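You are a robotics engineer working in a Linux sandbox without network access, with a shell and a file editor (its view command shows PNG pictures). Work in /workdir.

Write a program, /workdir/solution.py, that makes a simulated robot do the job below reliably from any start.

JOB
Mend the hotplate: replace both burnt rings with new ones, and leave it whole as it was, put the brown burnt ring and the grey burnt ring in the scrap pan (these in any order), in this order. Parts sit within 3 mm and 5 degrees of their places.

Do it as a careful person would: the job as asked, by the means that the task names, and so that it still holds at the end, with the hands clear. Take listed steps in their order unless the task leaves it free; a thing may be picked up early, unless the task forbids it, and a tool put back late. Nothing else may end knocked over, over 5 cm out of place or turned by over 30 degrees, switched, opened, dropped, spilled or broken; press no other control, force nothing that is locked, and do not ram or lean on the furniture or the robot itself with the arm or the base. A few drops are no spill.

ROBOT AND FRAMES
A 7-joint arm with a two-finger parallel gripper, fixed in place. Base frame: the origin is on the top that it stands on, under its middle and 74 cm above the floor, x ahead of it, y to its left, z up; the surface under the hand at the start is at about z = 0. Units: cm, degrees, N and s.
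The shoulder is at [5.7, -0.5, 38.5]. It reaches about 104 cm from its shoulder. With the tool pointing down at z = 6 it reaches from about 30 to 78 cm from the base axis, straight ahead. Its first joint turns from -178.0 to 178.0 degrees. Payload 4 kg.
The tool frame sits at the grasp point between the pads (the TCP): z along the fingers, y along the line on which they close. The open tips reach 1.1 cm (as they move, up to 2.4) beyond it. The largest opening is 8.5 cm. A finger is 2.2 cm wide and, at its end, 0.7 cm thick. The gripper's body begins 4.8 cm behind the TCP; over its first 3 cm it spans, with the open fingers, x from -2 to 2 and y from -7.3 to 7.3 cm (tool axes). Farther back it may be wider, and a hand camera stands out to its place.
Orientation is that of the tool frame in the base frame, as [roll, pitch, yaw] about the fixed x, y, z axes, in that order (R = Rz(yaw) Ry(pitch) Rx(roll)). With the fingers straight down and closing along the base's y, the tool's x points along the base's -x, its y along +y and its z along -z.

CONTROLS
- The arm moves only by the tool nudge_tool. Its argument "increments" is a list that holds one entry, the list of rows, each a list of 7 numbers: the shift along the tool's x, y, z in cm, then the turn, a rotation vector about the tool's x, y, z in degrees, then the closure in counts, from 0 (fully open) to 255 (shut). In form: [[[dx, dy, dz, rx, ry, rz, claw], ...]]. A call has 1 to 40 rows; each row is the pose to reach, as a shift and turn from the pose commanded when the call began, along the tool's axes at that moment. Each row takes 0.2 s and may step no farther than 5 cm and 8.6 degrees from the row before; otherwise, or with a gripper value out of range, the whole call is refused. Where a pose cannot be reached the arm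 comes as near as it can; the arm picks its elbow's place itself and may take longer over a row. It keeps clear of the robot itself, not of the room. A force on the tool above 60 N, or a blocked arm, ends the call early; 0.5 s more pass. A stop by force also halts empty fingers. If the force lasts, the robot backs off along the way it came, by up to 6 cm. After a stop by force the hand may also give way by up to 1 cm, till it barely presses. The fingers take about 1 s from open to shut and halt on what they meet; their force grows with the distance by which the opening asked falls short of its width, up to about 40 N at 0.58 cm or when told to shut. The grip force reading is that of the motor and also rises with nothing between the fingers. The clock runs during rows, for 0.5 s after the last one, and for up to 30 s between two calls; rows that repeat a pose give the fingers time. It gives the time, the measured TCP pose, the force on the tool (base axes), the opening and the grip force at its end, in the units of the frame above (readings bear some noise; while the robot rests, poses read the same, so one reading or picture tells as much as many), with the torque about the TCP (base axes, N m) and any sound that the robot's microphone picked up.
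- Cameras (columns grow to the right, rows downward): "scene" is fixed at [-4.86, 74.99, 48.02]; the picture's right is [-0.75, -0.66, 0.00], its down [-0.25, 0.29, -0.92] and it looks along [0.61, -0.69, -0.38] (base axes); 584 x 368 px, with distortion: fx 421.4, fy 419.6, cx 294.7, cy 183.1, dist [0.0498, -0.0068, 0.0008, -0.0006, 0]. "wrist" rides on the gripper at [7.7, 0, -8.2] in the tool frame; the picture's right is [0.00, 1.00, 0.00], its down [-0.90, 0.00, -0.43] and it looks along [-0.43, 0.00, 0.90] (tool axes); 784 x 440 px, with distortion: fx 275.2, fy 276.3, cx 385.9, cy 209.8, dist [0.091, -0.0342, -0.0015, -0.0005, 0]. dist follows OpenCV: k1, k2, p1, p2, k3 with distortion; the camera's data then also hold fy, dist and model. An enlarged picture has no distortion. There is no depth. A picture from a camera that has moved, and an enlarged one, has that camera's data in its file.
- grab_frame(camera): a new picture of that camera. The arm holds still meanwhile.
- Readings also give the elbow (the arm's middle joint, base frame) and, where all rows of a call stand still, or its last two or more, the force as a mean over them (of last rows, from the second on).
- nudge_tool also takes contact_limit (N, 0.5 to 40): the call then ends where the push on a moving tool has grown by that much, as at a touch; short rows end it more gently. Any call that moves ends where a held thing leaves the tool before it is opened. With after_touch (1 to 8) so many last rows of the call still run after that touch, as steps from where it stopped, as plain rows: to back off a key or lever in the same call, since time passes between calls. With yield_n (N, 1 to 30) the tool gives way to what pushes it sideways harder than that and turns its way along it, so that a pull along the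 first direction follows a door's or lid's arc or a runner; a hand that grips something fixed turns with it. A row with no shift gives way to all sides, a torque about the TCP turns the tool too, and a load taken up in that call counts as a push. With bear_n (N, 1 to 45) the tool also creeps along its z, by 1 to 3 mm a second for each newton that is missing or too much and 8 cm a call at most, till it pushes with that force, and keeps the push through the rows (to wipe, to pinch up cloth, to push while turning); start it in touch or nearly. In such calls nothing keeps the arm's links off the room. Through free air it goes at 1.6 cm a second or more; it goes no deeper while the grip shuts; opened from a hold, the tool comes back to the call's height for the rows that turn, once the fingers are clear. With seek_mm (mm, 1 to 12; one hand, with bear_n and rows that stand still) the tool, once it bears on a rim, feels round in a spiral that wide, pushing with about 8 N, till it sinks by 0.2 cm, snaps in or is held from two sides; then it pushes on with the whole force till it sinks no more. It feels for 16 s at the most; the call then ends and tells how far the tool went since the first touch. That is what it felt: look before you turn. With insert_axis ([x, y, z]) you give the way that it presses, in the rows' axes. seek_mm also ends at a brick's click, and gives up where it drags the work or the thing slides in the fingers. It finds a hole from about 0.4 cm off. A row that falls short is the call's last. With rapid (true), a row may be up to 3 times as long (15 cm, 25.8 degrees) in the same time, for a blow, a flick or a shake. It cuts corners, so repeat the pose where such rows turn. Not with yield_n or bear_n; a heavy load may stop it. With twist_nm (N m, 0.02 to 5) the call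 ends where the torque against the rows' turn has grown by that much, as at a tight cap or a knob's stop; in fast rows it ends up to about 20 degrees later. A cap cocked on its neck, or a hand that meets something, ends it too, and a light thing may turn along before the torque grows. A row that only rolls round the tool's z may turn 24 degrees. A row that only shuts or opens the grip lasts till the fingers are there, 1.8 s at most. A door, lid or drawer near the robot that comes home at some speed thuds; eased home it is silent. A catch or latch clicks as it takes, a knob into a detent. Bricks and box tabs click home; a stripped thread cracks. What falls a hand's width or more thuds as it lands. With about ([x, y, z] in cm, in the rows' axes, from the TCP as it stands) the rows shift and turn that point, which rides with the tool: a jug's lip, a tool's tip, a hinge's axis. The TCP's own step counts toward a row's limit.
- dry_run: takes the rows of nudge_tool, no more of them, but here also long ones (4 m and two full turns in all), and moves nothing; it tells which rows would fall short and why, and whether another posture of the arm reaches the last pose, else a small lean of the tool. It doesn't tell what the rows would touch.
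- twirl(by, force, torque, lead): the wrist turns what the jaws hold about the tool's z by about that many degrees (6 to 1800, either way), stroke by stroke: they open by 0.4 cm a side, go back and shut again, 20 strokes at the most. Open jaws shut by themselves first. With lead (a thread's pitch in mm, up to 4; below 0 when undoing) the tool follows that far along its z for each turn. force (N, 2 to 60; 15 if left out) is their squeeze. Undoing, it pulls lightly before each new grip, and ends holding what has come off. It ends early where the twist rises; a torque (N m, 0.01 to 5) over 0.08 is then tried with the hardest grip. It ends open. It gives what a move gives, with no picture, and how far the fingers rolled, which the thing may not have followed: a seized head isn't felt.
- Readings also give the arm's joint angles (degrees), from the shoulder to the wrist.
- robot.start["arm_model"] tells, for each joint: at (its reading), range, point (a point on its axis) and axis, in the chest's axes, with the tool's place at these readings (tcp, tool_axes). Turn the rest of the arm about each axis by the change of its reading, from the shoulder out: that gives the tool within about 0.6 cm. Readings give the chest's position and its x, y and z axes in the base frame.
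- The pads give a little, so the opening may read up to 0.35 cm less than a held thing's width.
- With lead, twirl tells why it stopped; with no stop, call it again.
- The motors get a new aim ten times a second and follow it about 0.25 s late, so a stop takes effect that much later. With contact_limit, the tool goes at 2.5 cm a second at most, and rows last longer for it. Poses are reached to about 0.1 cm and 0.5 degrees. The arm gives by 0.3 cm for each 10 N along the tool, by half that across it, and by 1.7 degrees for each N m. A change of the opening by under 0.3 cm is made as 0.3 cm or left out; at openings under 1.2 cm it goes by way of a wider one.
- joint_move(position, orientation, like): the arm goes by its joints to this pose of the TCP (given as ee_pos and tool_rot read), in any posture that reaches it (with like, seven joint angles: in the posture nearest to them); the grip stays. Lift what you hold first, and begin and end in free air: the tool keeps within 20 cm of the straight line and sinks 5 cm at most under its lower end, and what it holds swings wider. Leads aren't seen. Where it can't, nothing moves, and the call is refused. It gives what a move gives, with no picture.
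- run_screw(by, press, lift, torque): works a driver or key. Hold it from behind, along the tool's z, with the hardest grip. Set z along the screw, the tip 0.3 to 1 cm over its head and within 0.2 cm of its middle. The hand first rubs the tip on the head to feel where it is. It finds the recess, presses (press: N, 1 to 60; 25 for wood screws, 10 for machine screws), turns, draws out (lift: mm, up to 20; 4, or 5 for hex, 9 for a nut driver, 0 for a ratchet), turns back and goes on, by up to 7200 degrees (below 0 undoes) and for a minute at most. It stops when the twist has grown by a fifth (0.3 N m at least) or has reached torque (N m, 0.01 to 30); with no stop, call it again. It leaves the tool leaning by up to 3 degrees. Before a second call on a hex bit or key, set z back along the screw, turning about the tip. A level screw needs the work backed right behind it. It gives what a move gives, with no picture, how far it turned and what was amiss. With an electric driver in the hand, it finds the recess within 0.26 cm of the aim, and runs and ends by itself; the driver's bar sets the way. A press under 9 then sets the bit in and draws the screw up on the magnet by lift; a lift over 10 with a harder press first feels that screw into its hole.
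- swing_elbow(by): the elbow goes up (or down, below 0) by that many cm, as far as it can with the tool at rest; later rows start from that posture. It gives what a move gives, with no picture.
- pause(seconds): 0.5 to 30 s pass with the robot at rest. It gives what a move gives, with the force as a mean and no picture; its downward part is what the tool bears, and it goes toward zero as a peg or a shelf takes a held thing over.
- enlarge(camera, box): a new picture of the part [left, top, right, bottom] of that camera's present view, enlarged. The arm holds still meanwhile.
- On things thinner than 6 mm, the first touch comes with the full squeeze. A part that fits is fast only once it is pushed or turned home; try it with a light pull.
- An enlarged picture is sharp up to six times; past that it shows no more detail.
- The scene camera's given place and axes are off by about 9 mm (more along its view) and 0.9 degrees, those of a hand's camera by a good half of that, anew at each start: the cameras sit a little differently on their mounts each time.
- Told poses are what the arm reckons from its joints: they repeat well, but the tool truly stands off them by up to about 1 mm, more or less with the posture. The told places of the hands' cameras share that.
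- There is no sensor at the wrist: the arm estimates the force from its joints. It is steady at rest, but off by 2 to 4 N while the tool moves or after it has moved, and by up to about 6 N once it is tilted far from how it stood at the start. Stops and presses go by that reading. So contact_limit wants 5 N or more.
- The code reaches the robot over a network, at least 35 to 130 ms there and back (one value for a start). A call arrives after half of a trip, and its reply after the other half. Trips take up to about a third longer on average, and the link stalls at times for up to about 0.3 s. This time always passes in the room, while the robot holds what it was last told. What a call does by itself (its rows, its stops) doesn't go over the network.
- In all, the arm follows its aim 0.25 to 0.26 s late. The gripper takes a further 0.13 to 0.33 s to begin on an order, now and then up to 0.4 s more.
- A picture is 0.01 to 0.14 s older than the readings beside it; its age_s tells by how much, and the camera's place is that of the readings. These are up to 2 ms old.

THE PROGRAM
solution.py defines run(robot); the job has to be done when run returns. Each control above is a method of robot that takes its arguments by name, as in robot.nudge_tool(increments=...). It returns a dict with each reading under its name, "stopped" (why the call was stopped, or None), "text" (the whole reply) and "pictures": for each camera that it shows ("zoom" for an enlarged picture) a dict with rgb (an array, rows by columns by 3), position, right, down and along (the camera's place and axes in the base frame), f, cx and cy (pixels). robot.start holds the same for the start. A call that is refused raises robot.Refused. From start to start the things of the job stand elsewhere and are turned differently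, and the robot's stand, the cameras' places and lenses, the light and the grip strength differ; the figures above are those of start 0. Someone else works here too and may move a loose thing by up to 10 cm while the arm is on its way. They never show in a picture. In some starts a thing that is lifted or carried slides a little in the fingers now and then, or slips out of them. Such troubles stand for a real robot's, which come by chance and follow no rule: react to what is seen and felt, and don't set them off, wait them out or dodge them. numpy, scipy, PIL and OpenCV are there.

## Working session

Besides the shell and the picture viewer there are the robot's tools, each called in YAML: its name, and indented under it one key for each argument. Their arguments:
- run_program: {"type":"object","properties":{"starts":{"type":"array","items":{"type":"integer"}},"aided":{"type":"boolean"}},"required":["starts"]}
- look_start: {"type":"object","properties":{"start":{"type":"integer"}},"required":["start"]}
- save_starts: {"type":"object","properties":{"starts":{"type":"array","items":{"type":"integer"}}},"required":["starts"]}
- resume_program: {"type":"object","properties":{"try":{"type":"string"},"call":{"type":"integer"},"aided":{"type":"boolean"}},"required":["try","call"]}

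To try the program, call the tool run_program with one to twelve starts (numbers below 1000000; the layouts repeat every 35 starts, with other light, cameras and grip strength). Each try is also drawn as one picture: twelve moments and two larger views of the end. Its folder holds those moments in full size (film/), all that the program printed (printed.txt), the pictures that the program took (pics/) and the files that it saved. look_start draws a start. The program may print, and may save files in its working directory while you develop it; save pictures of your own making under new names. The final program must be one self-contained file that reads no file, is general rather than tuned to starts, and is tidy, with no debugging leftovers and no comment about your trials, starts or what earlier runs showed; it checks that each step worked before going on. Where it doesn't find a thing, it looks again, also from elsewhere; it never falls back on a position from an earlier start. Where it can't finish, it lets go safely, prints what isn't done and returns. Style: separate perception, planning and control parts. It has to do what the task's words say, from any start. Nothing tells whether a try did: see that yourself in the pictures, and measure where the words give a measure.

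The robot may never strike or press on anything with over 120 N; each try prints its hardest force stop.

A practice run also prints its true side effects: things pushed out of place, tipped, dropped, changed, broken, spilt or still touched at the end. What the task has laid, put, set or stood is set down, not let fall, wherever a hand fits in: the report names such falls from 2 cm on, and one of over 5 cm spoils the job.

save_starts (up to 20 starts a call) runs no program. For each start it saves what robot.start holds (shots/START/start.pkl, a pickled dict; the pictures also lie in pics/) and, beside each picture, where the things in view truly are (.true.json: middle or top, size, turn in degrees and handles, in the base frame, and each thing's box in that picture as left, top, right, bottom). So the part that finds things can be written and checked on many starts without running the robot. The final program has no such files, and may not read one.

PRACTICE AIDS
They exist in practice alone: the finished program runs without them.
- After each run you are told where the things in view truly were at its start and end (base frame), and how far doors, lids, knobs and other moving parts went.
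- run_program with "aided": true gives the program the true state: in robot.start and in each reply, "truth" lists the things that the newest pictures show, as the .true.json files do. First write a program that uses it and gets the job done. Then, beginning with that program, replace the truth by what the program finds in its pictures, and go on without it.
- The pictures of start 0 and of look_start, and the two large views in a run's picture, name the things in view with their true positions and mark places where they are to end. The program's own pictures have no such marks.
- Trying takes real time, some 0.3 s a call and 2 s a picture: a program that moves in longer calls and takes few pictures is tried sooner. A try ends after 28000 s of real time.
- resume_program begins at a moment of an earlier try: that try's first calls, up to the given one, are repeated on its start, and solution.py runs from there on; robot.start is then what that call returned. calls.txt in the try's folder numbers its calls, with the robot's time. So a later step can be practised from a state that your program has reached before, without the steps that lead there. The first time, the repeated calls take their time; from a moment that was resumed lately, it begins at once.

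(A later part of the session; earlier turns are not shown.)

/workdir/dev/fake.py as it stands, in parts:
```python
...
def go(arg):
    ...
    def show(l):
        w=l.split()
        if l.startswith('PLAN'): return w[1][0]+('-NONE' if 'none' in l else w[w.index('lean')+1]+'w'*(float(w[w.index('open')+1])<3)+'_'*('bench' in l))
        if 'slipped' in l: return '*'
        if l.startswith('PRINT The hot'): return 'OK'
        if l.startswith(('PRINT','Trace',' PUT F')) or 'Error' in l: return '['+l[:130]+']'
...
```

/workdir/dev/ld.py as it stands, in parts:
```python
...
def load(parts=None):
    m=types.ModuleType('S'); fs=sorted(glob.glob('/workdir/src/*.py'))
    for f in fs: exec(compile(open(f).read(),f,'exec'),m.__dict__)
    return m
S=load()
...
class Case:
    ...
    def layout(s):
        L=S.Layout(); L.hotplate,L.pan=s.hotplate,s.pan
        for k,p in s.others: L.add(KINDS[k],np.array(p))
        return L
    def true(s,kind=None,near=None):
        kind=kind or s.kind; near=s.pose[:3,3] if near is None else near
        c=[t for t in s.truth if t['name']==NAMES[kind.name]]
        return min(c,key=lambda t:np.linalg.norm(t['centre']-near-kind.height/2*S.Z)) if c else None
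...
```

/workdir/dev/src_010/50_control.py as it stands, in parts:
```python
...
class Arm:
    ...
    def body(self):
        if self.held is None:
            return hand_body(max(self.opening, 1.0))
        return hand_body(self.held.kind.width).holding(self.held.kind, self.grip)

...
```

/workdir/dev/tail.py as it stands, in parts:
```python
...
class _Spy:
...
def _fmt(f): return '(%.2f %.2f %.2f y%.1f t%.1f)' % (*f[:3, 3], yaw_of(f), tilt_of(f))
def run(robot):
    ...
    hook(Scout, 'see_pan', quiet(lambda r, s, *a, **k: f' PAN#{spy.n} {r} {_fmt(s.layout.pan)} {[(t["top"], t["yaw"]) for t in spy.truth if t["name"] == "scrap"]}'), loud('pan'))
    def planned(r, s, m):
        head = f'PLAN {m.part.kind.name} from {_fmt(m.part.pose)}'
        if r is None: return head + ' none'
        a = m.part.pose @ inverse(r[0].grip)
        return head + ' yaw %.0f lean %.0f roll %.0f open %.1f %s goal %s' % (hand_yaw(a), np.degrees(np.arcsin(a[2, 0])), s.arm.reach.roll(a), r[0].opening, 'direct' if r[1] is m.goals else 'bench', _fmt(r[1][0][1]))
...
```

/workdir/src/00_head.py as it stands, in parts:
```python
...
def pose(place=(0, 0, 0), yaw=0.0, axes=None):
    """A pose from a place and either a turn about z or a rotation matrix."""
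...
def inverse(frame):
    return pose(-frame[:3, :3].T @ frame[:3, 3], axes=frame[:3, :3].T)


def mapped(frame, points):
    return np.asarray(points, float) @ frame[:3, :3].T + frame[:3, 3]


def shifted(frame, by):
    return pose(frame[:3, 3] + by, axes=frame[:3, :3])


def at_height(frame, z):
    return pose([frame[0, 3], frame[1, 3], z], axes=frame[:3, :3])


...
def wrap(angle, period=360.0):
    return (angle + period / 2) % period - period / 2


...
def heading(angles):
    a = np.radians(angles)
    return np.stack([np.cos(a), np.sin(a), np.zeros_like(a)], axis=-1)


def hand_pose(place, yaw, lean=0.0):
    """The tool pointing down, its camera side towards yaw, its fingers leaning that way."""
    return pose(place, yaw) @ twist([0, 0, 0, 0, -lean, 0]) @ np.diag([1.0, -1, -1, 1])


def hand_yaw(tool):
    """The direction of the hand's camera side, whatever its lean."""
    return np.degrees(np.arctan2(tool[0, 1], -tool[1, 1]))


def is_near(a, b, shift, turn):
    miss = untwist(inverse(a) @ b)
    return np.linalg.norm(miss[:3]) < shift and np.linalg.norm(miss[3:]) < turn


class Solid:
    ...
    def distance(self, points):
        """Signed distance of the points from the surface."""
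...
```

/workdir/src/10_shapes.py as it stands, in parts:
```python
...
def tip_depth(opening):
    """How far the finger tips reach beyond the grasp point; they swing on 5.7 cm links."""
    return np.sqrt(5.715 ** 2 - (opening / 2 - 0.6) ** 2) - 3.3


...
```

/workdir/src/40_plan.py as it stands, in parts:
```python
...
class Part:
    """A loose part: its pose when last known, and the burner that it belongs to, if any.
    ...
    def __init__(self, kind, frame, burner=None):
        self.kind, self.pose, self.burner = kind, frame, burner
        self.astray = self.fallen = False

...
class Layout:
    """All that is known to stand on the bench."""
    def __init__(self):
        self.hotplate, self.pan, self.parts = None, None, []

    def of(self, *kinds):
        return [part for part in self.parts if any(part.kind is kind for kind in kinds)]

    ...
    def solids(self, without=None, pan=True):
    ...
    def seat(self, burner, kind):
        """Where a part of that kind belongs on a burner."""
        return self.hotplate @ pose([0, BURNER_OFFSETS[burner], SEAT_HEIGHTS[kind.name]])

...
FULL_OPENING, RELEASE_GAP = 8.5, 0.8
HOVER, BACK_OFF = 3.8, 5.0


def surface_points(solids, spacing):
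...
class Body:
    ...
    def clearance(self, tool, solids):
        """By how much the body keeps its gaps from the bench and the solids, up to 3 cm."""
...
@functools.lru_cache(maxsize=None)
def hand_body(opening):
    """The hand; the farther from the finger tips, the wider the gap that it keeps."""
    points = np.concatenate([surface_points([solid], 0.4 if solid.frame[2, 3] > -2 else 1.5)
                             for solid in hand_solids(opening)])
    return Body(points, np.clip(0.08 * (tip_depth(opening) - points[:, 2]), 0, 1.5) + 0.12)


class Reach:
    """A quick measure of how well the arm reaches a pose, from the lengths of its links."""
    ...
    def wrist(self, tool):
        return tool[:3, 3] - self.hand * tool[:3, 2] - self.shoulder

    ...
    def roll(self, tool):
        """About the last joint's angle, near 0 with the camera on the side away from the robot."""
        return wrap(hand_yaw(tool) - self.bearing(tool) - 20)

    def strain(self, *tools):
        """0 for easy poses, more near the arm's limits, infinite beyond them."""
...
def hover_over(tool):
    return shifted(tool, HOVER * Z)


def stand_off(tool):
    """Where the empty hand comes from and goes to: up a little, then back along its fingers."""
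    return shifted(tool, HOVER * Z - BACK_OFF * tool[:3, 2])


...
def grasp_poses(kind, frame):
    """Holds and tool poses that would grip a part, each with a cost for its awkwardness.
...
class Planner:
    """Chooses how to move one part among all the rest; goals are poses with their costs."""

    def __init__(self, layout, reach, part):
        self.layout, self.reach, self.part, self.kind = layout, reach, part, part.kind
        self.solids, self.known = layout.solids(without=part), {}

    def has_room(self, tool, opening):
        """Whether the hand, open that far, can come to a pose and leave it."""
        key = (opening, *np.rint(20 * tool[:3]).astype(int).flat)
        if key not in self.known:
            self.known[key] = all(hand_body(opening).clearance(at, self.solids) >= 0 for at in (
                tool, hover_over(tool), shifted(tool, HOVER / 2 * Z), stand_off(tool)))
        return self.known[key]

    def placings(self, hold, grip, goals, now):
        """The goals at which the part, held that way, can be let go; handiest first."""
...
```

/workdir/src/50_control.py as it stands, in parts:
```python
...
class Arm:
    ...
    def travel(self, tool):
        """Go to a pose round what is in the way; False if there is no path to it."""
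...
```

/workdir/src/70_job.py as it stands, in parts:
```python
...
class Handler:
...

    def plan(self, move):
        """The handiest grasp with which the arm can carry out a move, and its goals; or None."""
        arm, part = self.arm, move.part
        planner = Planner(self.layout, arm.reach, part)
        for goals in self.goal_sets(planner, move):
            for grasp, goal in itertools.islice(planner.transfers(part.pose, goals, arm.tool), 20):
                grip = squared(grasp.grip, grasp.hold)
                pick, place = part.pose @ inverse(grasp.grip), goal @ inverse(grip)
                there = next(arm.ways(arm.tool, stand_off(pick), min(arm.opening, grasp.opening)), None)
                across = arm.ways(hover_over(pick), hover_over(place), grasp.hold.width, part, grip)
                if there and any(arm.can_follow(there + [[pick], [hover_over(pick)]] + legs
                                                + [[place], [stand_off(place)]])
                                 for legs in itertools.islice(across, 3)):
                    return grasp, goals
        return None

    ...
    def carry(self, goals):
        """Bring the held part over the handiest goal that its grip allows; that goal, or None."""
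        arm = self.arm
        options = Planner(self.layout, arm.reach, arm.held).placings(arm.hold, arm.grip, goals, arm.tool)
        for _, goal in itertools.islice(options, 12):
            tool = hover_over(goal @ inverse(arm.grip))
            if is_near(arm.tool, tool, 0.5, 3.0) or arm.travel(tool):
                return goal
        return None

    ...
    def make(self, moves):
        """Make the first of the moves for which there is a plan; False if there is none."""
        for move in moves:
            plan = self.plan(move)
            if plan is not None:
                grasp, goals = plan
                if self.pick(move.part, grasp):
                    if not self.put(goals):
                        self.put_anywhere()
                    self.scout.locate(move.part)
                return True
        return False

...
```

```bash
cd /workdir && grep PLAN /tmp/fake_30.txt | cut -c1-150; cat > dev/t25.py <<'EOF'
from ld import *
import collections
st=pickle.load(open('/workdir/shots/30/start.pkl','rb')); th={}
for c in('scene','wrist'):
    for t in json.load(open(f'/workdir/shots/30/pics/000_{c}.true.json'))['things']: th[(t['name'],tuple(t.get('centre',t.get('top'))))]=t
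for k,t in th.items(): print(k,t.get('yaw'))
g=[t for t in th.values() if t['name']=='pan grate']; L=S.Layout(); L.hotplate=S.pose([*np.mean([t['centre'][:2] for t in g],axis=0),0],g[0]['yaw']-90)
L.parts=[S.Part(k,L.seat(b,k),b) for b in (0,1) for k in (S.BURNT_RING,S.CAP,S.GRATE)]
r=[t for t in th.values() if t['name']=='new flame ring' and t['centre'][0]<20][0]; p=S.Part(S.NEW_RING,S.pose([*r['centre'][:2],0],r['yaw']-90)); L.parts.append(p)
R=S.Reach(st); print(R.near,R.far,R.shoulder,R.hand); sol=L.solids(p); out=[]
for cost,h,tool in S.grasp_poses(p.kind,p.pose):
    c=min(S.hand_body(h.width+.8).clearance(a,sol) for a in(tool,S.hover_over(tool),S.stand_off(tool)))
    w=R.wrist(S.stand_off(tool)); out.append((c,h.offset,S.hand_yaw(tool),np.degrees(np.arcsin(tool[2,0])),R.strain(tool,S.stand_off(tool)),np.linalg.norm(w),np.linalg.norm(w[:2]),R.roll(tool)))
out=np.array(sorted(out,reverse=True)); print(out[:25].round(1)); print(out[np.isfinite(out[:,4])][:10].round(2))
EOF
cd dev && python3 t25.py; python3 -c "
import cv2; im=cv2.imread('/workdir/shots/30/pics/000_scene.png'); cv2.imwrite('/workdir/pics/m1.png',cv2.resize(im,None,fx=1.6,fy=1.6))"
```

```text
PLAN grate from (55.00 12.00 8.50 y90.0 t0.0) yaw 45 lean 0 roll 11 open 5.5 direct goal (35.00 12.00 9.40 y45.0 t0.0)
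PLAN cap from (55.00 12.00 10.90 y90.0 t0.0) yaw 75 lean 0 roll 41 open 7.4 direct goal (58.80 7.00 8.50 y90.0 t0.0)
PLAN burnt ring from (55.00 12.00 9.90 y90.0 t0.0) yaw 30 lean 10 roll -2 open 7.0 bench goal (80.00 9.00 0.00 y90.0 t0.0) [1.3s]
PLAN new ring from (18.00 16.40 0.00 y9.0 t0.0) none [5.7s]
PLAN new ring from (15.80 24.30 0.00 y-1.0 t0.0) yaw 14 lean -10 roll -65 open 7.0 direct goal (55.00 12.00 9.90 y90.0 t0.0)
PLAN cap from (58.80 17.00 8.50 y105.0 t0.0) yaw 90 lean 0 roll 52 open 6.6 direct goal (55.00 12.00 10.90 y90.0 t0.0)
PLAN grate from (35.00 12.00 9.40 y135.0 t0.0) yaw 90 lean 0 roll 48 open 5.5 direct goal (55.00 12.00 8.50 y90.0 t0.0)
PLAN grate from (35.00 12.00 8.50 y90.0 t0.0) yaw 45 lean 0 roll 3 open 5.5 direct goal (55.00 12.00 9.40 y45.0 t0.0)
PLAN cap from (35.00 12.00 10.90 y90.0 t0.0) yaw 15 lean 0 roll -27 open 7.4 direct goal (38.80 7.00 8.50 y90.0 t0.0)
PLAN burnt ring from (35.00 12.00 9.90 y90.0 t0.0) yaw 90 lean -10 roll 39 open 7.0 bench goal (62.50 29.00 0.00 y90.0 t0.0) [1.9s]
PLAN new ring from (18.00 16.40 0.00 y9.0 t0.0) none [5.7s]
PLAN new ring from (18.00 16.40 0.00 y9.0 t0.0) none [5.7s]
('new flame ring', (15.8, 24.3, 0.8)) 89.0
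('burner cap', (55.0, 12.0, 11.7)) 180.0
('pan grate', (55.0, 12.0, 11.3)) 180.0
('new flame ring', (18.0, 16.4, 0.8)) 99.0
('burner cap', (35.0, 12.0, 11.7)) 180.0
('pan grate', (35.0, 12.0, 11.3)) 180.0
('burnt ring', (55.0, 12.0, 10.7)) 180.0
('burnt ring', (35.0, 12.0, 10.7)) 180.0
('scrap', (77.3, 22.8, 0.4)) -159.0
('salvaged hotplate right knob', (35.0, 24.1, 4.5)) None
('salvaged hotplate left knob', (55.0, 24.1, 4.5)) None
('salvaged hotplate', (45.0, 11.0, 5.6)) 180.0
24.324055099465905 73.51627453670375 [ 6.    0.01 38.46] 30.950032310160843
[[   0.8    0.   179.    10.     0.1   29.4   29.1  101.5]
 [   0.8    0.   104.   -10.     0.    31.9   31.6    9.9]
 [   0.8    0.   -76.    10.     inf   31.9   31.6 -170.1]
 [   0.8    0.   -91.    10.     inf   32.5   32.3  177.3]
 [   0.8    0.   119.   -20.     0.    35.7   35.6   16.5]
 [   0.8    0.   104.   -20.     0.    37.3   37.2    5.5]
 [   0.8    0.    89.   -20.     0.    38.4   38.3   -5.2]
 [   0.8    0.    74.   -20.     0.    38.9   38.9  -15.8]
 [   0.8    0.    59.   -20.     0.    38.9   38.8  -26.4]
 [   0.8    0.    44.   -20.     0.    38.2   38.2  -37. ]
 [   0.8    0.    29.   -20.     0.    37.    37.   -47.7]
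 [   0.8    0.    14.   -20.     0.    35.3   35.2  -58.8]
 [   0.8    0.   -61.    20.     inf   35.7   35.6 -163.5]
 [   0.8    0.   -76.    20.     inf   37.3   37.2 -174.5]
 [   0.8    0.   -91.    20.     inf   38.4   38.3  174.8]
 [   0.8    0.  -121.    20.     2.2   38.9   38.8  153.6]
 [   0.8    0.  -136.    20.     1.8   38.2   38.2  143. ]
 [   0.8    0.  -106.    20.     inf   38.9   38.9  164.2]
 [   0.8    0.  -151.    20.     1.3   37.    37.   132.3]
 [   0.8    0.   119.   -30.     0.    40.6   40.6   12. ]
 [   0.8    0.   104.   -30.     0.    42.7   42.7    2.4]
 [   0.8    0.    89.   -30.     0.    44.1   44.1   -7. ]
 [   0.8    0.    74.   -30.     0.    44.7   44.7  -16.3]
 [   0.8    0.    59.   -30.     0.    44.7   44.7  -25.6]
 [   0.8    0.   -61.    30.     inf   40.6   40.6 -168. ]]
[[  0.84   0.   179.    10.     0.12  29.38  29.14 101.46]
 [  0.84   0.   104.   -10.     0.    31.87  31.65   9.87]
 [  0.84   0.   119.   -20.     0.    35.67  35.6   16.49]
 [  0.84   0.   104.   -20.     0.    37.31  37.25   5.53]
 [  0.84   0.    89.   -20.     0.    38.41  38.35  -5.2 ]
 [  0.84   0.    74.   -20.     0.    38.93  38.87 -15.79]
 [  0.84   0.    59.   -20.     0.    38.87  38.81 -26.36]
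 [  0.84   0.    44.   -20.     0.    38.23  38.17 -36.98]
 [  0.84   0.    29.   -20.     0.    37.02  36.96 -47.74]
 [  0.84   0.    14.   -20.     0.    35.28  35.21 -58.76]]
```

View /workdir/pics/m1.png

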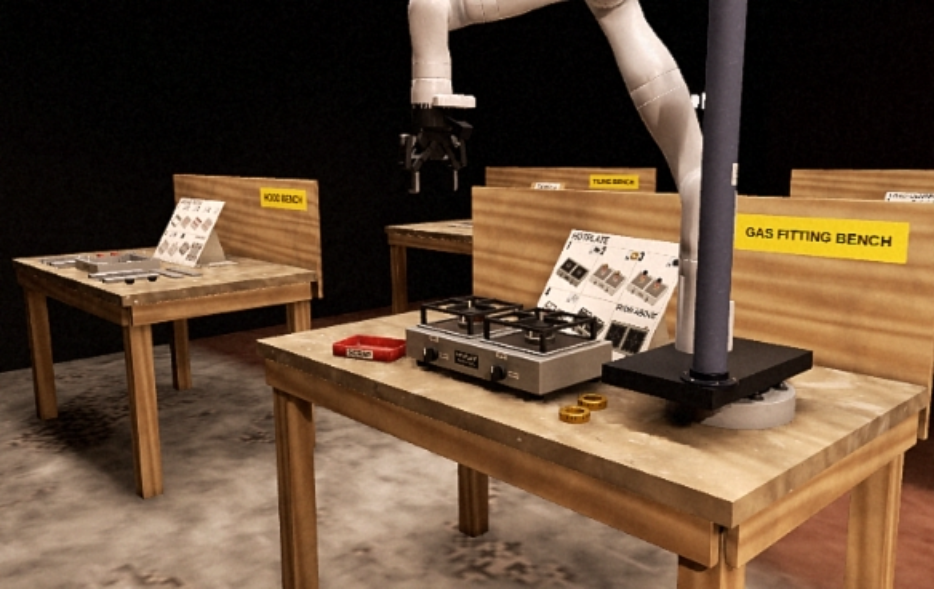

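```bash
cd /workdir/dev && sed -i "s/t\['centre'\]\[0\]<20/t['centre'][1]<20/; s/out\[:25\]/out[:14]/" t25.py && cat >> t25.py <<'EOF'
for c,off,yaw,lean,*_ in out[np.isfinite(out[:,4])][:3]:
  for cost,h,tool in S.grasp_poses(p.kind,p.pose):
    if h.offset==off and abs(S.wrap(S.hand_yaw(tool)-yaw))<1 and abs(np.degrees(np.arcsin(tool[2,0]))-lean)<1:
      b=S.hand_body(h.width+.8)
      for a in(tool,S.hover_over(tool),S.stand_off(tool)):
        P=S.mapped(a,b.points); D=np.array([s.distance(P)-b.gaps for s in sol]); i,j=np.unravel_index(D.argmin(),D.shape); print(off,round(yaw),round(lean),D.min().round(2),i,b.points[j].round(1),P[j].round(1),b.gaps[j].round(2))
      break
EOF
python3 t25.py | tail -34
```

```text
24.324055099465905 73.51627453670375 [ 6.    0.01 38.46] 30.950032310160843
[[  -0.    -2.   144.     0.     inf   22.8   22.3   70.2]
 [  -0.2   -2.   129.     0.     inf   22.7   22.3   56.5]
 [  -0.4    0.   129.    10.     inf   20.    19.7   71.2]
 [  -0.4    0.   129.    10.     inf   19.9   19.7   71.2]
 [  -0.4   -2.    54.     0.     inf   20.9   20.4  -14.2]
 [  -0.5    0.  -126.    10.     inf   27.    26.8  160.2]
 [  -0.5    0.   144.    10.     inf   21.7   21.3   85.6]
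 [  -0.5    0.  -141.    10.     4.    26.9   26.6  148.4]
 [  -0.5   -2.   144.     0.     inf   22.7   22.3   70.2]
 [  -0.5    0.    54.   -10.     1.9   27.    26.8  -19.8]
 [  -0.5    0.    54.   -10.     1.8   27.    26.8  -19.8]
 [  -0.6    0.   174.    10.     inf   24.5   24.2  112. ]
 [  -0.7    0.  -171.    10.     inf   25.6   25.3  124.4]
 [  -0.7    0.  -156.    10.     4.    26.4   26.1  136.5]]
[[  -0.47    0.   -141.     10.      4.03   26.87   26.61  148.39]
 [  -0.5     0.     54.    -10.      1.95   27.04   26.77  -19.84]
 [  -0.54    0.     54.    -10.      1.85   26.97   26.77  -19.84]
 [  -0.66    0.   -156.     10.      3.98   26.39   26.12  136.51]
 [  -0.81    0.   -141.     10.      3.93   26.81   26.61  148.39]
 [  -0.97    0.   -156.     10.      3.88   26.32   26.12  136.51]
 [  -0.97    0.   -171.     10.      4.1    25.52   25.31  124.43]
 [  -1.06    0.     69.    -20.      0.     32.84   32.76  -10.13]
 [  -1.06    0.     69.    -20.      0.     32.81   32.76  -10.13]
 [  -1.09    0.     54.    -20.      0.     33.11   33.04  -19.86]]
0.0 -141 10 -0.81 1 [ 7.4  1.7 -6.4] [12.3 13.9 10.1] 0.78
0.0 -141 10 1.01 1 [ 1.4  6.1 -2.6] [13.6 20.7  9.2] 0.48
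0.0 -141 10 2.35 44 [-1.4 -6.3 -4.1] [24.4 13.5 15. ] 0.6
0.0 54 -10 -0.54 43 [  6.6   4.7 -11.5] [26.9 20.7 12.7] 1.19
0.0 54 -10 -0.14 1 [-1.4 -6.3 -4.1] [12.7 19.7 10.6] 0.6
0.0 54 -10 1.79 1 [-1.1 -4.5  0.9] [14.3 18.9 10.6] 0.2
0.0 54 -10 -0.54 43 [  6.6   4.7 -11.5] [26.9 20.7 12.7] 1.19
0.0 54 -10 -0.14 1 [-1.4 -6.3 -4.1] [12.7 19.7 10.6] 0.6
0.0 54 -10 1.79 1 [-1.1 -4.5  0.9] [14.3 18.9 10.6] 0.2
```

```bash
cd /workdir/dev && sed -n '1,/^R=S.Reach/p' t25.py > t26.py && cat >> t26.py <<'EOF'
import itertools
from ld import S
Z=S.Z; out=[]
for yaw,lean,higher,roll in itertools.product(range(0,360,5),range(-50,55,5),(0,.5),(0,)):
    h=p.kind.holds[0]; sine=np.sin(np.radians(lean)); foot=p.pose[:3,3]
    tool=S.hand_pose(foot+.8*sine*S.heading(yaw)+(h.tip+higher+1.1*abs(sine))*Z,yaw,lean); tool=S.shifted(tool,-S.tip_depth(h.width)*tool[:3,2])
    st=R.strain(tool,S.stand_off(tool))
    if not np.isfinite(st): continue
    b=S.hand_body(h.width+.8); c0=b.clearance(tool,sol)
    if c0<-1: continue
    c=[c0]+[b.clearance(a,sol) for a in(S.shifted(tool,1.9*Z),S.hover_over(tool),S.stand_off(tool))]
    out.append((min(c),yaw,lean,higher,st,*c))
print(np.array(sorted(out,reverse=True)[:16]).round(2))
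EOF
python3 t26.py | tail -17; cd ..; python3 - <<'EOF'
import json,glob,numpy as np
for n in range(35):
    th={}
    for c in('scene','wrist'):
        for t in json.load(open(f'/workdir/shots/{n}/pics/000_{c}.true.json'))['things']: th[(t['name'],tuple(t.get('centre',t.get('top'))))]=t
    print(n,[k[1][:2] for k in th if k[0]=='new flame ring' and k[1][0]<24 and abs(k[1][1])<26],end='; ')
EOF
```

```text
24.324055099465905 73.51627453670375 [ 6.    0.01 38.46] 30.950032310160843
[[ -0.38 225.    10.     0.5    4.12  -0.38   0.36   0.45   2.2 ]
 [ -0.47 220.    10.     0.5    4.04  -0.47   0.62   0.91   2.41]
 [ -0.47 215.    10.     0.5    3.99  -0.47   0.67   1.21   2.68]
 [ -0.48  55.   -10.     0.5    1.95  -0.48  -0.3   -0.16   1.87]
 [ -0.48  55.   -10.     0.     1.85  -0.48  -0.43  -0.19   1.74]
 [ -0.49 225.    15.     0.5    2.16  -0.49   0.03   0.69   1.66]
 [ -0.53 210.    10.     0.5    3.97  -0.53   0.55   1.04   2.67]
 [ -0.59 220.    15.     0.5    2.03  -0.59   0.11   0.72   1.83]
 [ -0.61 225.    15.     0.     2.16  -0.61  -0.14   0.55   1.49]
 [ -0.65 205.    10.     0.5    3.98  -0.65   0.41   0.92   2.61]
 [ -0.67 190.    10.     0.5    4.18  -0.67   0.33   0.86   2.57]
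 [ -0.71 200.    10.     0.5    4.02  -0.71   0.33   0.85   2.57]
 [ -0.72 195.    10.     0.5    4.09  -0.72   0.3    0.83   2.56]
 [ -0.72 225.    10.     0.     4.02  -0.72   0.34   0.45   2.12]
 [ -0.77 220.    10.     0.     3.94  -0.77   0.3    0.91   2.31]
 [ -0.79 215.    15.     0.5    1.89  -0.79   0.01   0.44   1.88]]
0 [(18.7, 14.7)]; 1 [(17.5, 21.9), (2.3, 23.8)]; 2 [(22.3, 19.3)]; 3 []; 4 [(14.9, 17.5)]; 5 [(22.7, 23.6)]; 6 []; 7 []; 8 [(21.0, 19.7)]; 9 [(21.9, 13.7)]; 10 []; 11 []; 12 [(22.1, 25.4)]; 13 []; 14 [(-9.6, 23.2)]; 15 [(14.0, 23.3)]; 16 []; 17 []; 18 []; 19 []; 20 []; 21 []; 22 []; 23 [(17.7, 21.0)]; 24 []; 25 []; 26 [(18.3, 10.5)]; 27 []; 28 []; 29 [(16.6, 22.0)]; 30 [(15.8, 24.3), (18.0, 16.4)]; 31 []; 32 []; 33 []; 34 []; 
```

```bash
cd /workdir && python3 - <<'EOF'
p='/workdir/src/40_plan.py'; s=open(p).read()
s=s.replace('''HOVER, BACK_OFF = 3.8, 5.0
''','''HOVER, BACK_OFF = 3.8, 5.0
ROOMY, TIGHT = 0.08, 0.03
''')
s=s.replace('''def hand_body(opening):
    """The hand; the farther from the finger tips, the wider the gap that it keeps."""''','''def hand_body(opening, margin=ROOMY):
    """The hand; the gap that it keeps grows by the margin for each cm from the finger tips."""''')
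s=s.replace("np.clip(0.08 * (tip_depth","np.clip(margin * (tip_depth")
s=s.replace('''    def __init__(self, layout, reach, part):
        self.layout, self.reach, self.part, self.kind = layout, reach, part, part.kind
        self.solids, self.known = layout.solids(without=part), {}
''','''    def __init__(self, layout, reach, part, margin=ROOMY):
        self.layout, self.reach, self.part, self.kind = layout, reach, part, part.kind
        self.solids, self.margin, self.known = layout.solids(without=part), margin, {}
''')
s=s.replace('''            self.known[key] = all(hand_body(opening).clearance(at, self.solids) >= 0 for at in (
''','''            body = hand_body(opening, self.margin)
            self.known[key] = all(body.clearance(at, self.solids) >= 0 for at in (
''')
open(p,'w').write(s)
p='/workdir/src/70_job.py'; s=open(p).read()
s=s.replace("def plan(self, move):","def plan(self, move, margin):").replace('''        planner = Planner(self.layout, arm.reach, part)
        for goals in self.goal_sets''','''        planner = Planner(self.layout, arm.reach, part, margin)
        for goals in self.goal_sets''')
s=s.replace('''        options = Planner(self.layout, arm.reach, arm.held).placings(arm.hold, arm.grip, goals, arm.tool)
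        for _, goal in itertools.islice(options, 12):
            tool = hover_over(goal @ inverse(arm.grip))
            if is_near(arm.tool, tool, 0.5, 3.0) or arm.travel(tool):
                return goal
''','''        for margin in (ROOMY, TIGHT):
            planner = Planner(self.layout, arm.reach, arm.held, margin)
            for _, goal in itertools.islice(planner.placings(arm.hold, arm.grip, goals, arm.tool), 10):
                tool = hover_over(goal @ inverse(arm.grip))
                if is_near(arm.tool, tool, 0.5, 3.0) or arm.travel(tool):
                    return goal
''')
s=s.replace('''        for move in moves:
            plan = self.plan(move)
''','''        for margin, move in itertools.product((ROOMY, TIGHT), moves):
            plan = self.plan(move, margin)
''')
open(p,'w').write(s)
p='/workdir/dev/tail.py'; s=open(p).read()
s=s.replace("def planned(r, s, m):\n        head = f'PLAN {m.part.kind.name} from {_fmt(m.part.pose)}'","def planned(r, s, m, margin):\n        head = f'PLAN {m.part.kind.name} from {_fmt(m.part.pose)}' + ' TIGHT' * (margin < ROOMY)")
open(p,'w').write(s)
p='/workdir/dev/fake.py'; s=open(p).read()
s=s.replace("+'_'*('bench' in l))","+'_'*('bench' in l)+'T'*('TIGHT' in l))")
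open(p,'w').write(s)
EOF
./build.sh; (timeout 560 python3 dev/fake.py 30 $(seq 3 2 33) > /tmp/a.txt 2>&1 &  timeout 560 python3 dev/fake.py $(seq 6 2 28) 32 34 > /tmp/b.txt 2>&1; wait); cat /tmp/a.txt /tmp/b.txt
```

```text
2071 solution.py
30 cpu 32 t 185 g0 c0 b10_ n-NONE n-10 c0 g0 g0 c0 b-10_ n-NONE n-NONE n-NONE n-NONE [PRINT Stopped because the new ring cannot be reached. Not done: the new ring of burner 2 is not in its place; the cap of burner 2 ]
3 cpu 9 t 280 g0 c0 b10_ n0 c0 g0 g0 c0 b0_ n0 c0 g0 b30 b20 OK
5 cpu 8 t 279 g0 c0 b10_ n0 c0 g0 g0 c0 b10_ n0 c0 g0 b30 b20 OK
7 cpu 8 t 291 g0 c0 b10_ n-10 c0 g0 g0 c0 b-10_ n0 c0 g0 b20 b20 OK
9 cpu 8 t 292 g0 c0 b10_ n0 c0 g0 g0 c0 b10_ n-20 c0 g0 b30 b20 OK
11 cpu 7 t 291 g0 c0 b10_ n0 c0 g0 g0 c-10 b-10_ n-10 c-10 g0 b20 b0 OK
13 cpu 12 t 292 g0 c0 b20_ n-10 c0 g0 g0 c0 b20_ n0 c0 g0 b38 b20 OK
15 cpu 22 t 298 g0 c0 b0_ n-10 c0 g0 g0 c-20 b-10_ n-30_ n-10 c-20 g0 b10 b0 OK
17 cpu 9 t 293 g0 c0 b0_ n-10 c0 g0 g0 c0 b20_ n-10 c0 g0 b10 b20 OK
19 cpu 8 t 285 g0 c0 b0_ n10 c0 g0 g0 c0 b-10_ n30 c0 g0 b0 b-10 OK
21 cpu 8 t 288 g0 c0 b10_ n-20 c0 g0 g0 c0 b10_ n0 c0 g0 b10 b20 OK
23 cpu 8 t 298 g0 c0 b10_ n-10 c0 g0 g0 c0 b10_ n0 c0 g0 b30 b30 OK
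25 cpu 8 t 290 g0 c0 b0_ n-10 c0 g0 g0 c0 b0_ n0 c0 g0 b20 b10 OK
27 cpu 7 t 280 g0 c0 b10_ n0 c0 g0 g0 c0 b10_ n0 c0 g0 b30 b20 OK
29 cpu 8 t 284 g0 c0 b10_ n0 c0 g0 g0 c0 b10_ n-10 c0 g0 b30 b20 OK
31 cpu 9 t 287 g0 c0 b10_ n0 c0 g0 g0 c0 b-10_ n0 c0 g0 b-10 b-20 OK
33 cpu 9 t 289 g0 c0 b10_ n0 c0 g0 g0 c0 b-10_ n0 c0 g0 b30 b20 OK
6 cpu 7 t 291 g0 c0 b0_ n0 c0 g0 g0 c0 b0_ n0 c0 g0 b20 b10 OK
8 cpu 7 t 291 g0 c0 b10_ n-10 c0 g0 g0 c0 b10_ n0 c0 g0 b30 b20 OK
10 cpu 6 t 283 g0 c0 b0_ n-10 c0 g0 g0 c-10 b-10_ n-10 c-10 g0 b10 b0 OK
12 cpu 7 t 281 g0 c0 b10_ n-10 c0 g0 g0 c0 b10_ n0 c0 g0 b30 b20 OK
14 cpu 18 t 303 g0 c0 b10_ n0 c0 g0 g0 c0 b-10_ n-30_ n0 c0 g0 b10 b30 OK
16 cpu 14 t 307 g0 c0 b-10_ n10 c0 g0 g0 c0 b-10_ n45_ n10 c0 g0 b-10 b-10 OK
18 cpu 6 t 274 g0 c0 b0_ n0 c0 g0 g0 c-10 b-10_ n-10 c-10 g0 b10 b0 OK
20 cpu 7 t 282 g0 c0 b-10_ n0 c0 g0 g0 c0 b-10_ n10 c0 g0 b-10 b-10 OK
22 cpu 8 t 276 g0 c0 b10_ n-20 c0 g0 g0 c0 b-10_ n0 c0 g0 b20 b10 OK
24 cpu 10 t 282 g0 c0 b0_ n-10 c0 g0 g0 c0 b-10_ n0 c0 g0 b20 b-10 OK
26 cpu 8 t 286 g0 c0 b10_ n-10 c0 g0 g0 c0 b0_ n-20 c0 g0 b30 b20 OK
28 cpu 9 t 296 g0 c0 b10_ n-10 c0 g0 g0 c0 b-10_ n0 c0 g0 b20 b10 OK
32 cpu 7 t 285 g0 c0 b0_ n0 c0 g0 g0 c0 b10_ n0 c0 g0 b20 b10 OK
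34 cpu 8 t 288 g0 c0 b10_ n10 c0 g0 g0 c0 b-10_ n0 c0 g0 b20 b20 OK
```

```bash
cd /workdir/dev && sed -n '1,/^R=S.Reach/p' t25.py > t26.py && cat >> t26.py <<'EOF'
L.of(S.GRATE)[1].pose=S.at_height(L.seat(0,S.GRATE),9.4)@S.pose(yaw=45); sol=L.solids(p); Z=S.Z
for cost,h,tool in S.grasp_poses(p.kind,p.pose):
    st=R.strain(tool,S.stand_off(tool))
    if not np.isfinite(st): continue
    b=S.hand_body(h.width+.8,S.TIGHT); A=(tool,S.shifted(tool,1.9*Z),S.hover_over(tool),S.stand_off(tool)); c=[b.clearance(a,sol) for a in A]
    if min(c)>-.5:
        a=A[np.argmin(c)]; P=S.mapped(a,b.points); D=np.array([s.distance(P)-b.gaps for s in sol]); i,j=np.unravel_index(D.argmin(),D.shape)
        print(h.offset,round(S.hand_yaw(tool)),round(np.degrees(np.arcsin(tool[2,0]))),round(st,1),np.round(c,2),i,b.points[j].round(1),P[j].round(1),b.gaps[j].round(2))
EOF
python3 t26.py | tail -n +14; grep -n "NONE\|none" /tmp/fake_30.txt | cut -c1-120; grep -c "dry short" /tmp/fake_30.txt
```

```text
0 54 -10 1.8 [-0.08  0.01  0.11  1.84] 4 [ 1.4  6.5 -5.5] [24.7 14.7  7.7] 0.34
0 54 -10 1.9 [-0.08  0.06  0.11  1.96] 4 [ 1.4  6.5 -5.5] [24.7 14.7  8.2] 0.34
0 -156 10 4.0 [-0.27  1.01  2.39  3.  ] 4 [-5.5 -2.  -6. ] [24.9 17.3  8. ] 0.36
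0 -141 10 3.9 [-0.4   0.67  1.24  2.61] 1 [ 7.4  1.7 -6.4] [12.3 13.9 10.1] 0.37
0 -141 10 4.0 [-0.06  0.98  1.24  2.7 ] 1 [ 7.4  1.7 -6.4] [12.3 13.9 10.6] 0.37
49:PLAN new ring from (18.00 16.40 0.00 y9.0 t0.0) none [5.4s]
140:PLAN new ring from (18.00 16.40 0.00 y9.0 t0.0) none [5.6s]
141:PLAN new ring from (18.00 16.40 0.00 y9.0 t0.0) TIGHT none [5.3s]
144:PLAN new ring from (18.00 16.40 0.00 y9.0 t0.0) none [5.7s]
145:PLAN new ring from (18.00 16.40 0.00 y9.0 t0.0) TIGHT none [5.7s]
0
```

```bash
cd /workdir/dev && sed -n '1,/^R=S.Reach/p' t25.py > t26.py && cat >> t26.py <<'EOF'
import itertools
L.of(S.GRATE)[1].pose=S.at_height(L.seat(0,S.GRATE),9.4)@S.pose(yaw=45); sol=L.solids(p); Z=S.Z; out=[]
for h,yaw,lean,higher in itertools.product(p.kind.holds,range(0,360,5),range(-30,35,5),(0,.5)):
    if h.offset and abs(lean)>20: continue
    sine=np.sin(np.radians(lean)); foot=p.pose[:3,3]
    tool=S.hand_pose(foot+.8*sine*S.heading(yaw)+h.offset*S.heading(yaw+90)+(h.tip+higher+1.1*abs(sine))*Z,yaw,lean); tool=S.shifted(tool,-S.tip_depth(h.width)*tool[:3,2])
    st=R.strain(tool,S.stand_off(tool))
    if not np.isfinite(st): continue
    b=S.hand_body(h.width+.8); c0=b.clearance(tool,sol)
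    if c0<-.6: continue
    c=[c0]+[b.clearance(a,sol) for a in(S.shifted(tool,1.9*Z),S.hover_over(tool),S.stand_off(tool))]
    out.append((min(c),h.offset,yaw,lean,higher,st,*c))
print(np.array(sorted(out,reverse=True)[:24]).round(2))
EOF
python3 t26.py | tail -n +14
```

```text
[[  0.48  -2.   230.    20.     0.5    2.17   0.48   0.66   0.66   2.59]
 [  0.4    2.    50.   -20.     0.5    0.     0.4    0.64   0.66   2.59]
 [  0.27  -2.   225.    20.     0.5    2.05   0.27   0.83   1.08   2.9 ]
 [  0.16  -2.   220.    15.     0.5    1.88   0.16   1.06   1.24   2.87]
 [  0.15  -2.   230.    15.     0.5    2.15   0.15   0.25   0.36   2.29]
 [  0.15  -2.   225.    15.     0.5    2.01   0.15   0.79   0.79   2.57]
 [  0.12   2.    55.   -20.     0.5    0.     0.12   0.12   0.28   2.31]
 [  0.12   2.    55.   -20.     0.     0.     0.12   0.12   0.12   2.21]
 [  0.08   2.    50.   -20.     0.     0.     0.08   0.61   0.66   2.51]
 [  0.08  -2.   230.    20.     0.     2.17   0.08   0.66   0.66   2.51]
 [  0.08  -2.   225.    20.     0.     2.05   0.08   0.72   1.08   2.82]
 [  0.06  -2.   215.    15.     0.5    1.74   0.06   0.78   1.69   3.  ]
 [ -0.17  -2.   215.    15.     0.     1.74  -0.17   0.45   1.69   3.  ]
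 [ -0.17  -2.   210.    15.     0.5    1.61  -0.17   0.58   2.09   3.  ]
 [ -0.2    2.    50.   -15.     0.5    0.    -0.2    0.25   0.36   2.29]
 [ -0.22   2.    45.   -15.     0.5    0.    -0.22   0.45   0.79   2.57]
 [ -0.22  -2.   220.    20.     0.5    1.93  -0.22   0.42   1.51   3.  ]
 [ -0.22  -2.   220.    20.     0.     1.93  -0.22   0.26   1.47   3.  ]
 [ -0.22  -2.   220.    15.     0.     1.88  -0.22   0.79   1.24   2.8 ]
 [ -0.22  -2.   230.    15.     0.     2.15  -0.22   0.25   0.25   2.21]
 [ -0.23   2.    45.   -20.     0.5    0.    -0.23  -0.15   1.08   2.9 ]
 [ -0.23   2.    45.   -20.     0.     0.    -0.23  -0.23   0.99   2.82]
 [ -0.23  -2.   225.    15.     0.     2.01  -0.23   0.79   0.79   2.49]
 [ -0.29   2.    55.   -15.     0.5    0.    -0.29  -0.29  -0.06   2.04]]
```

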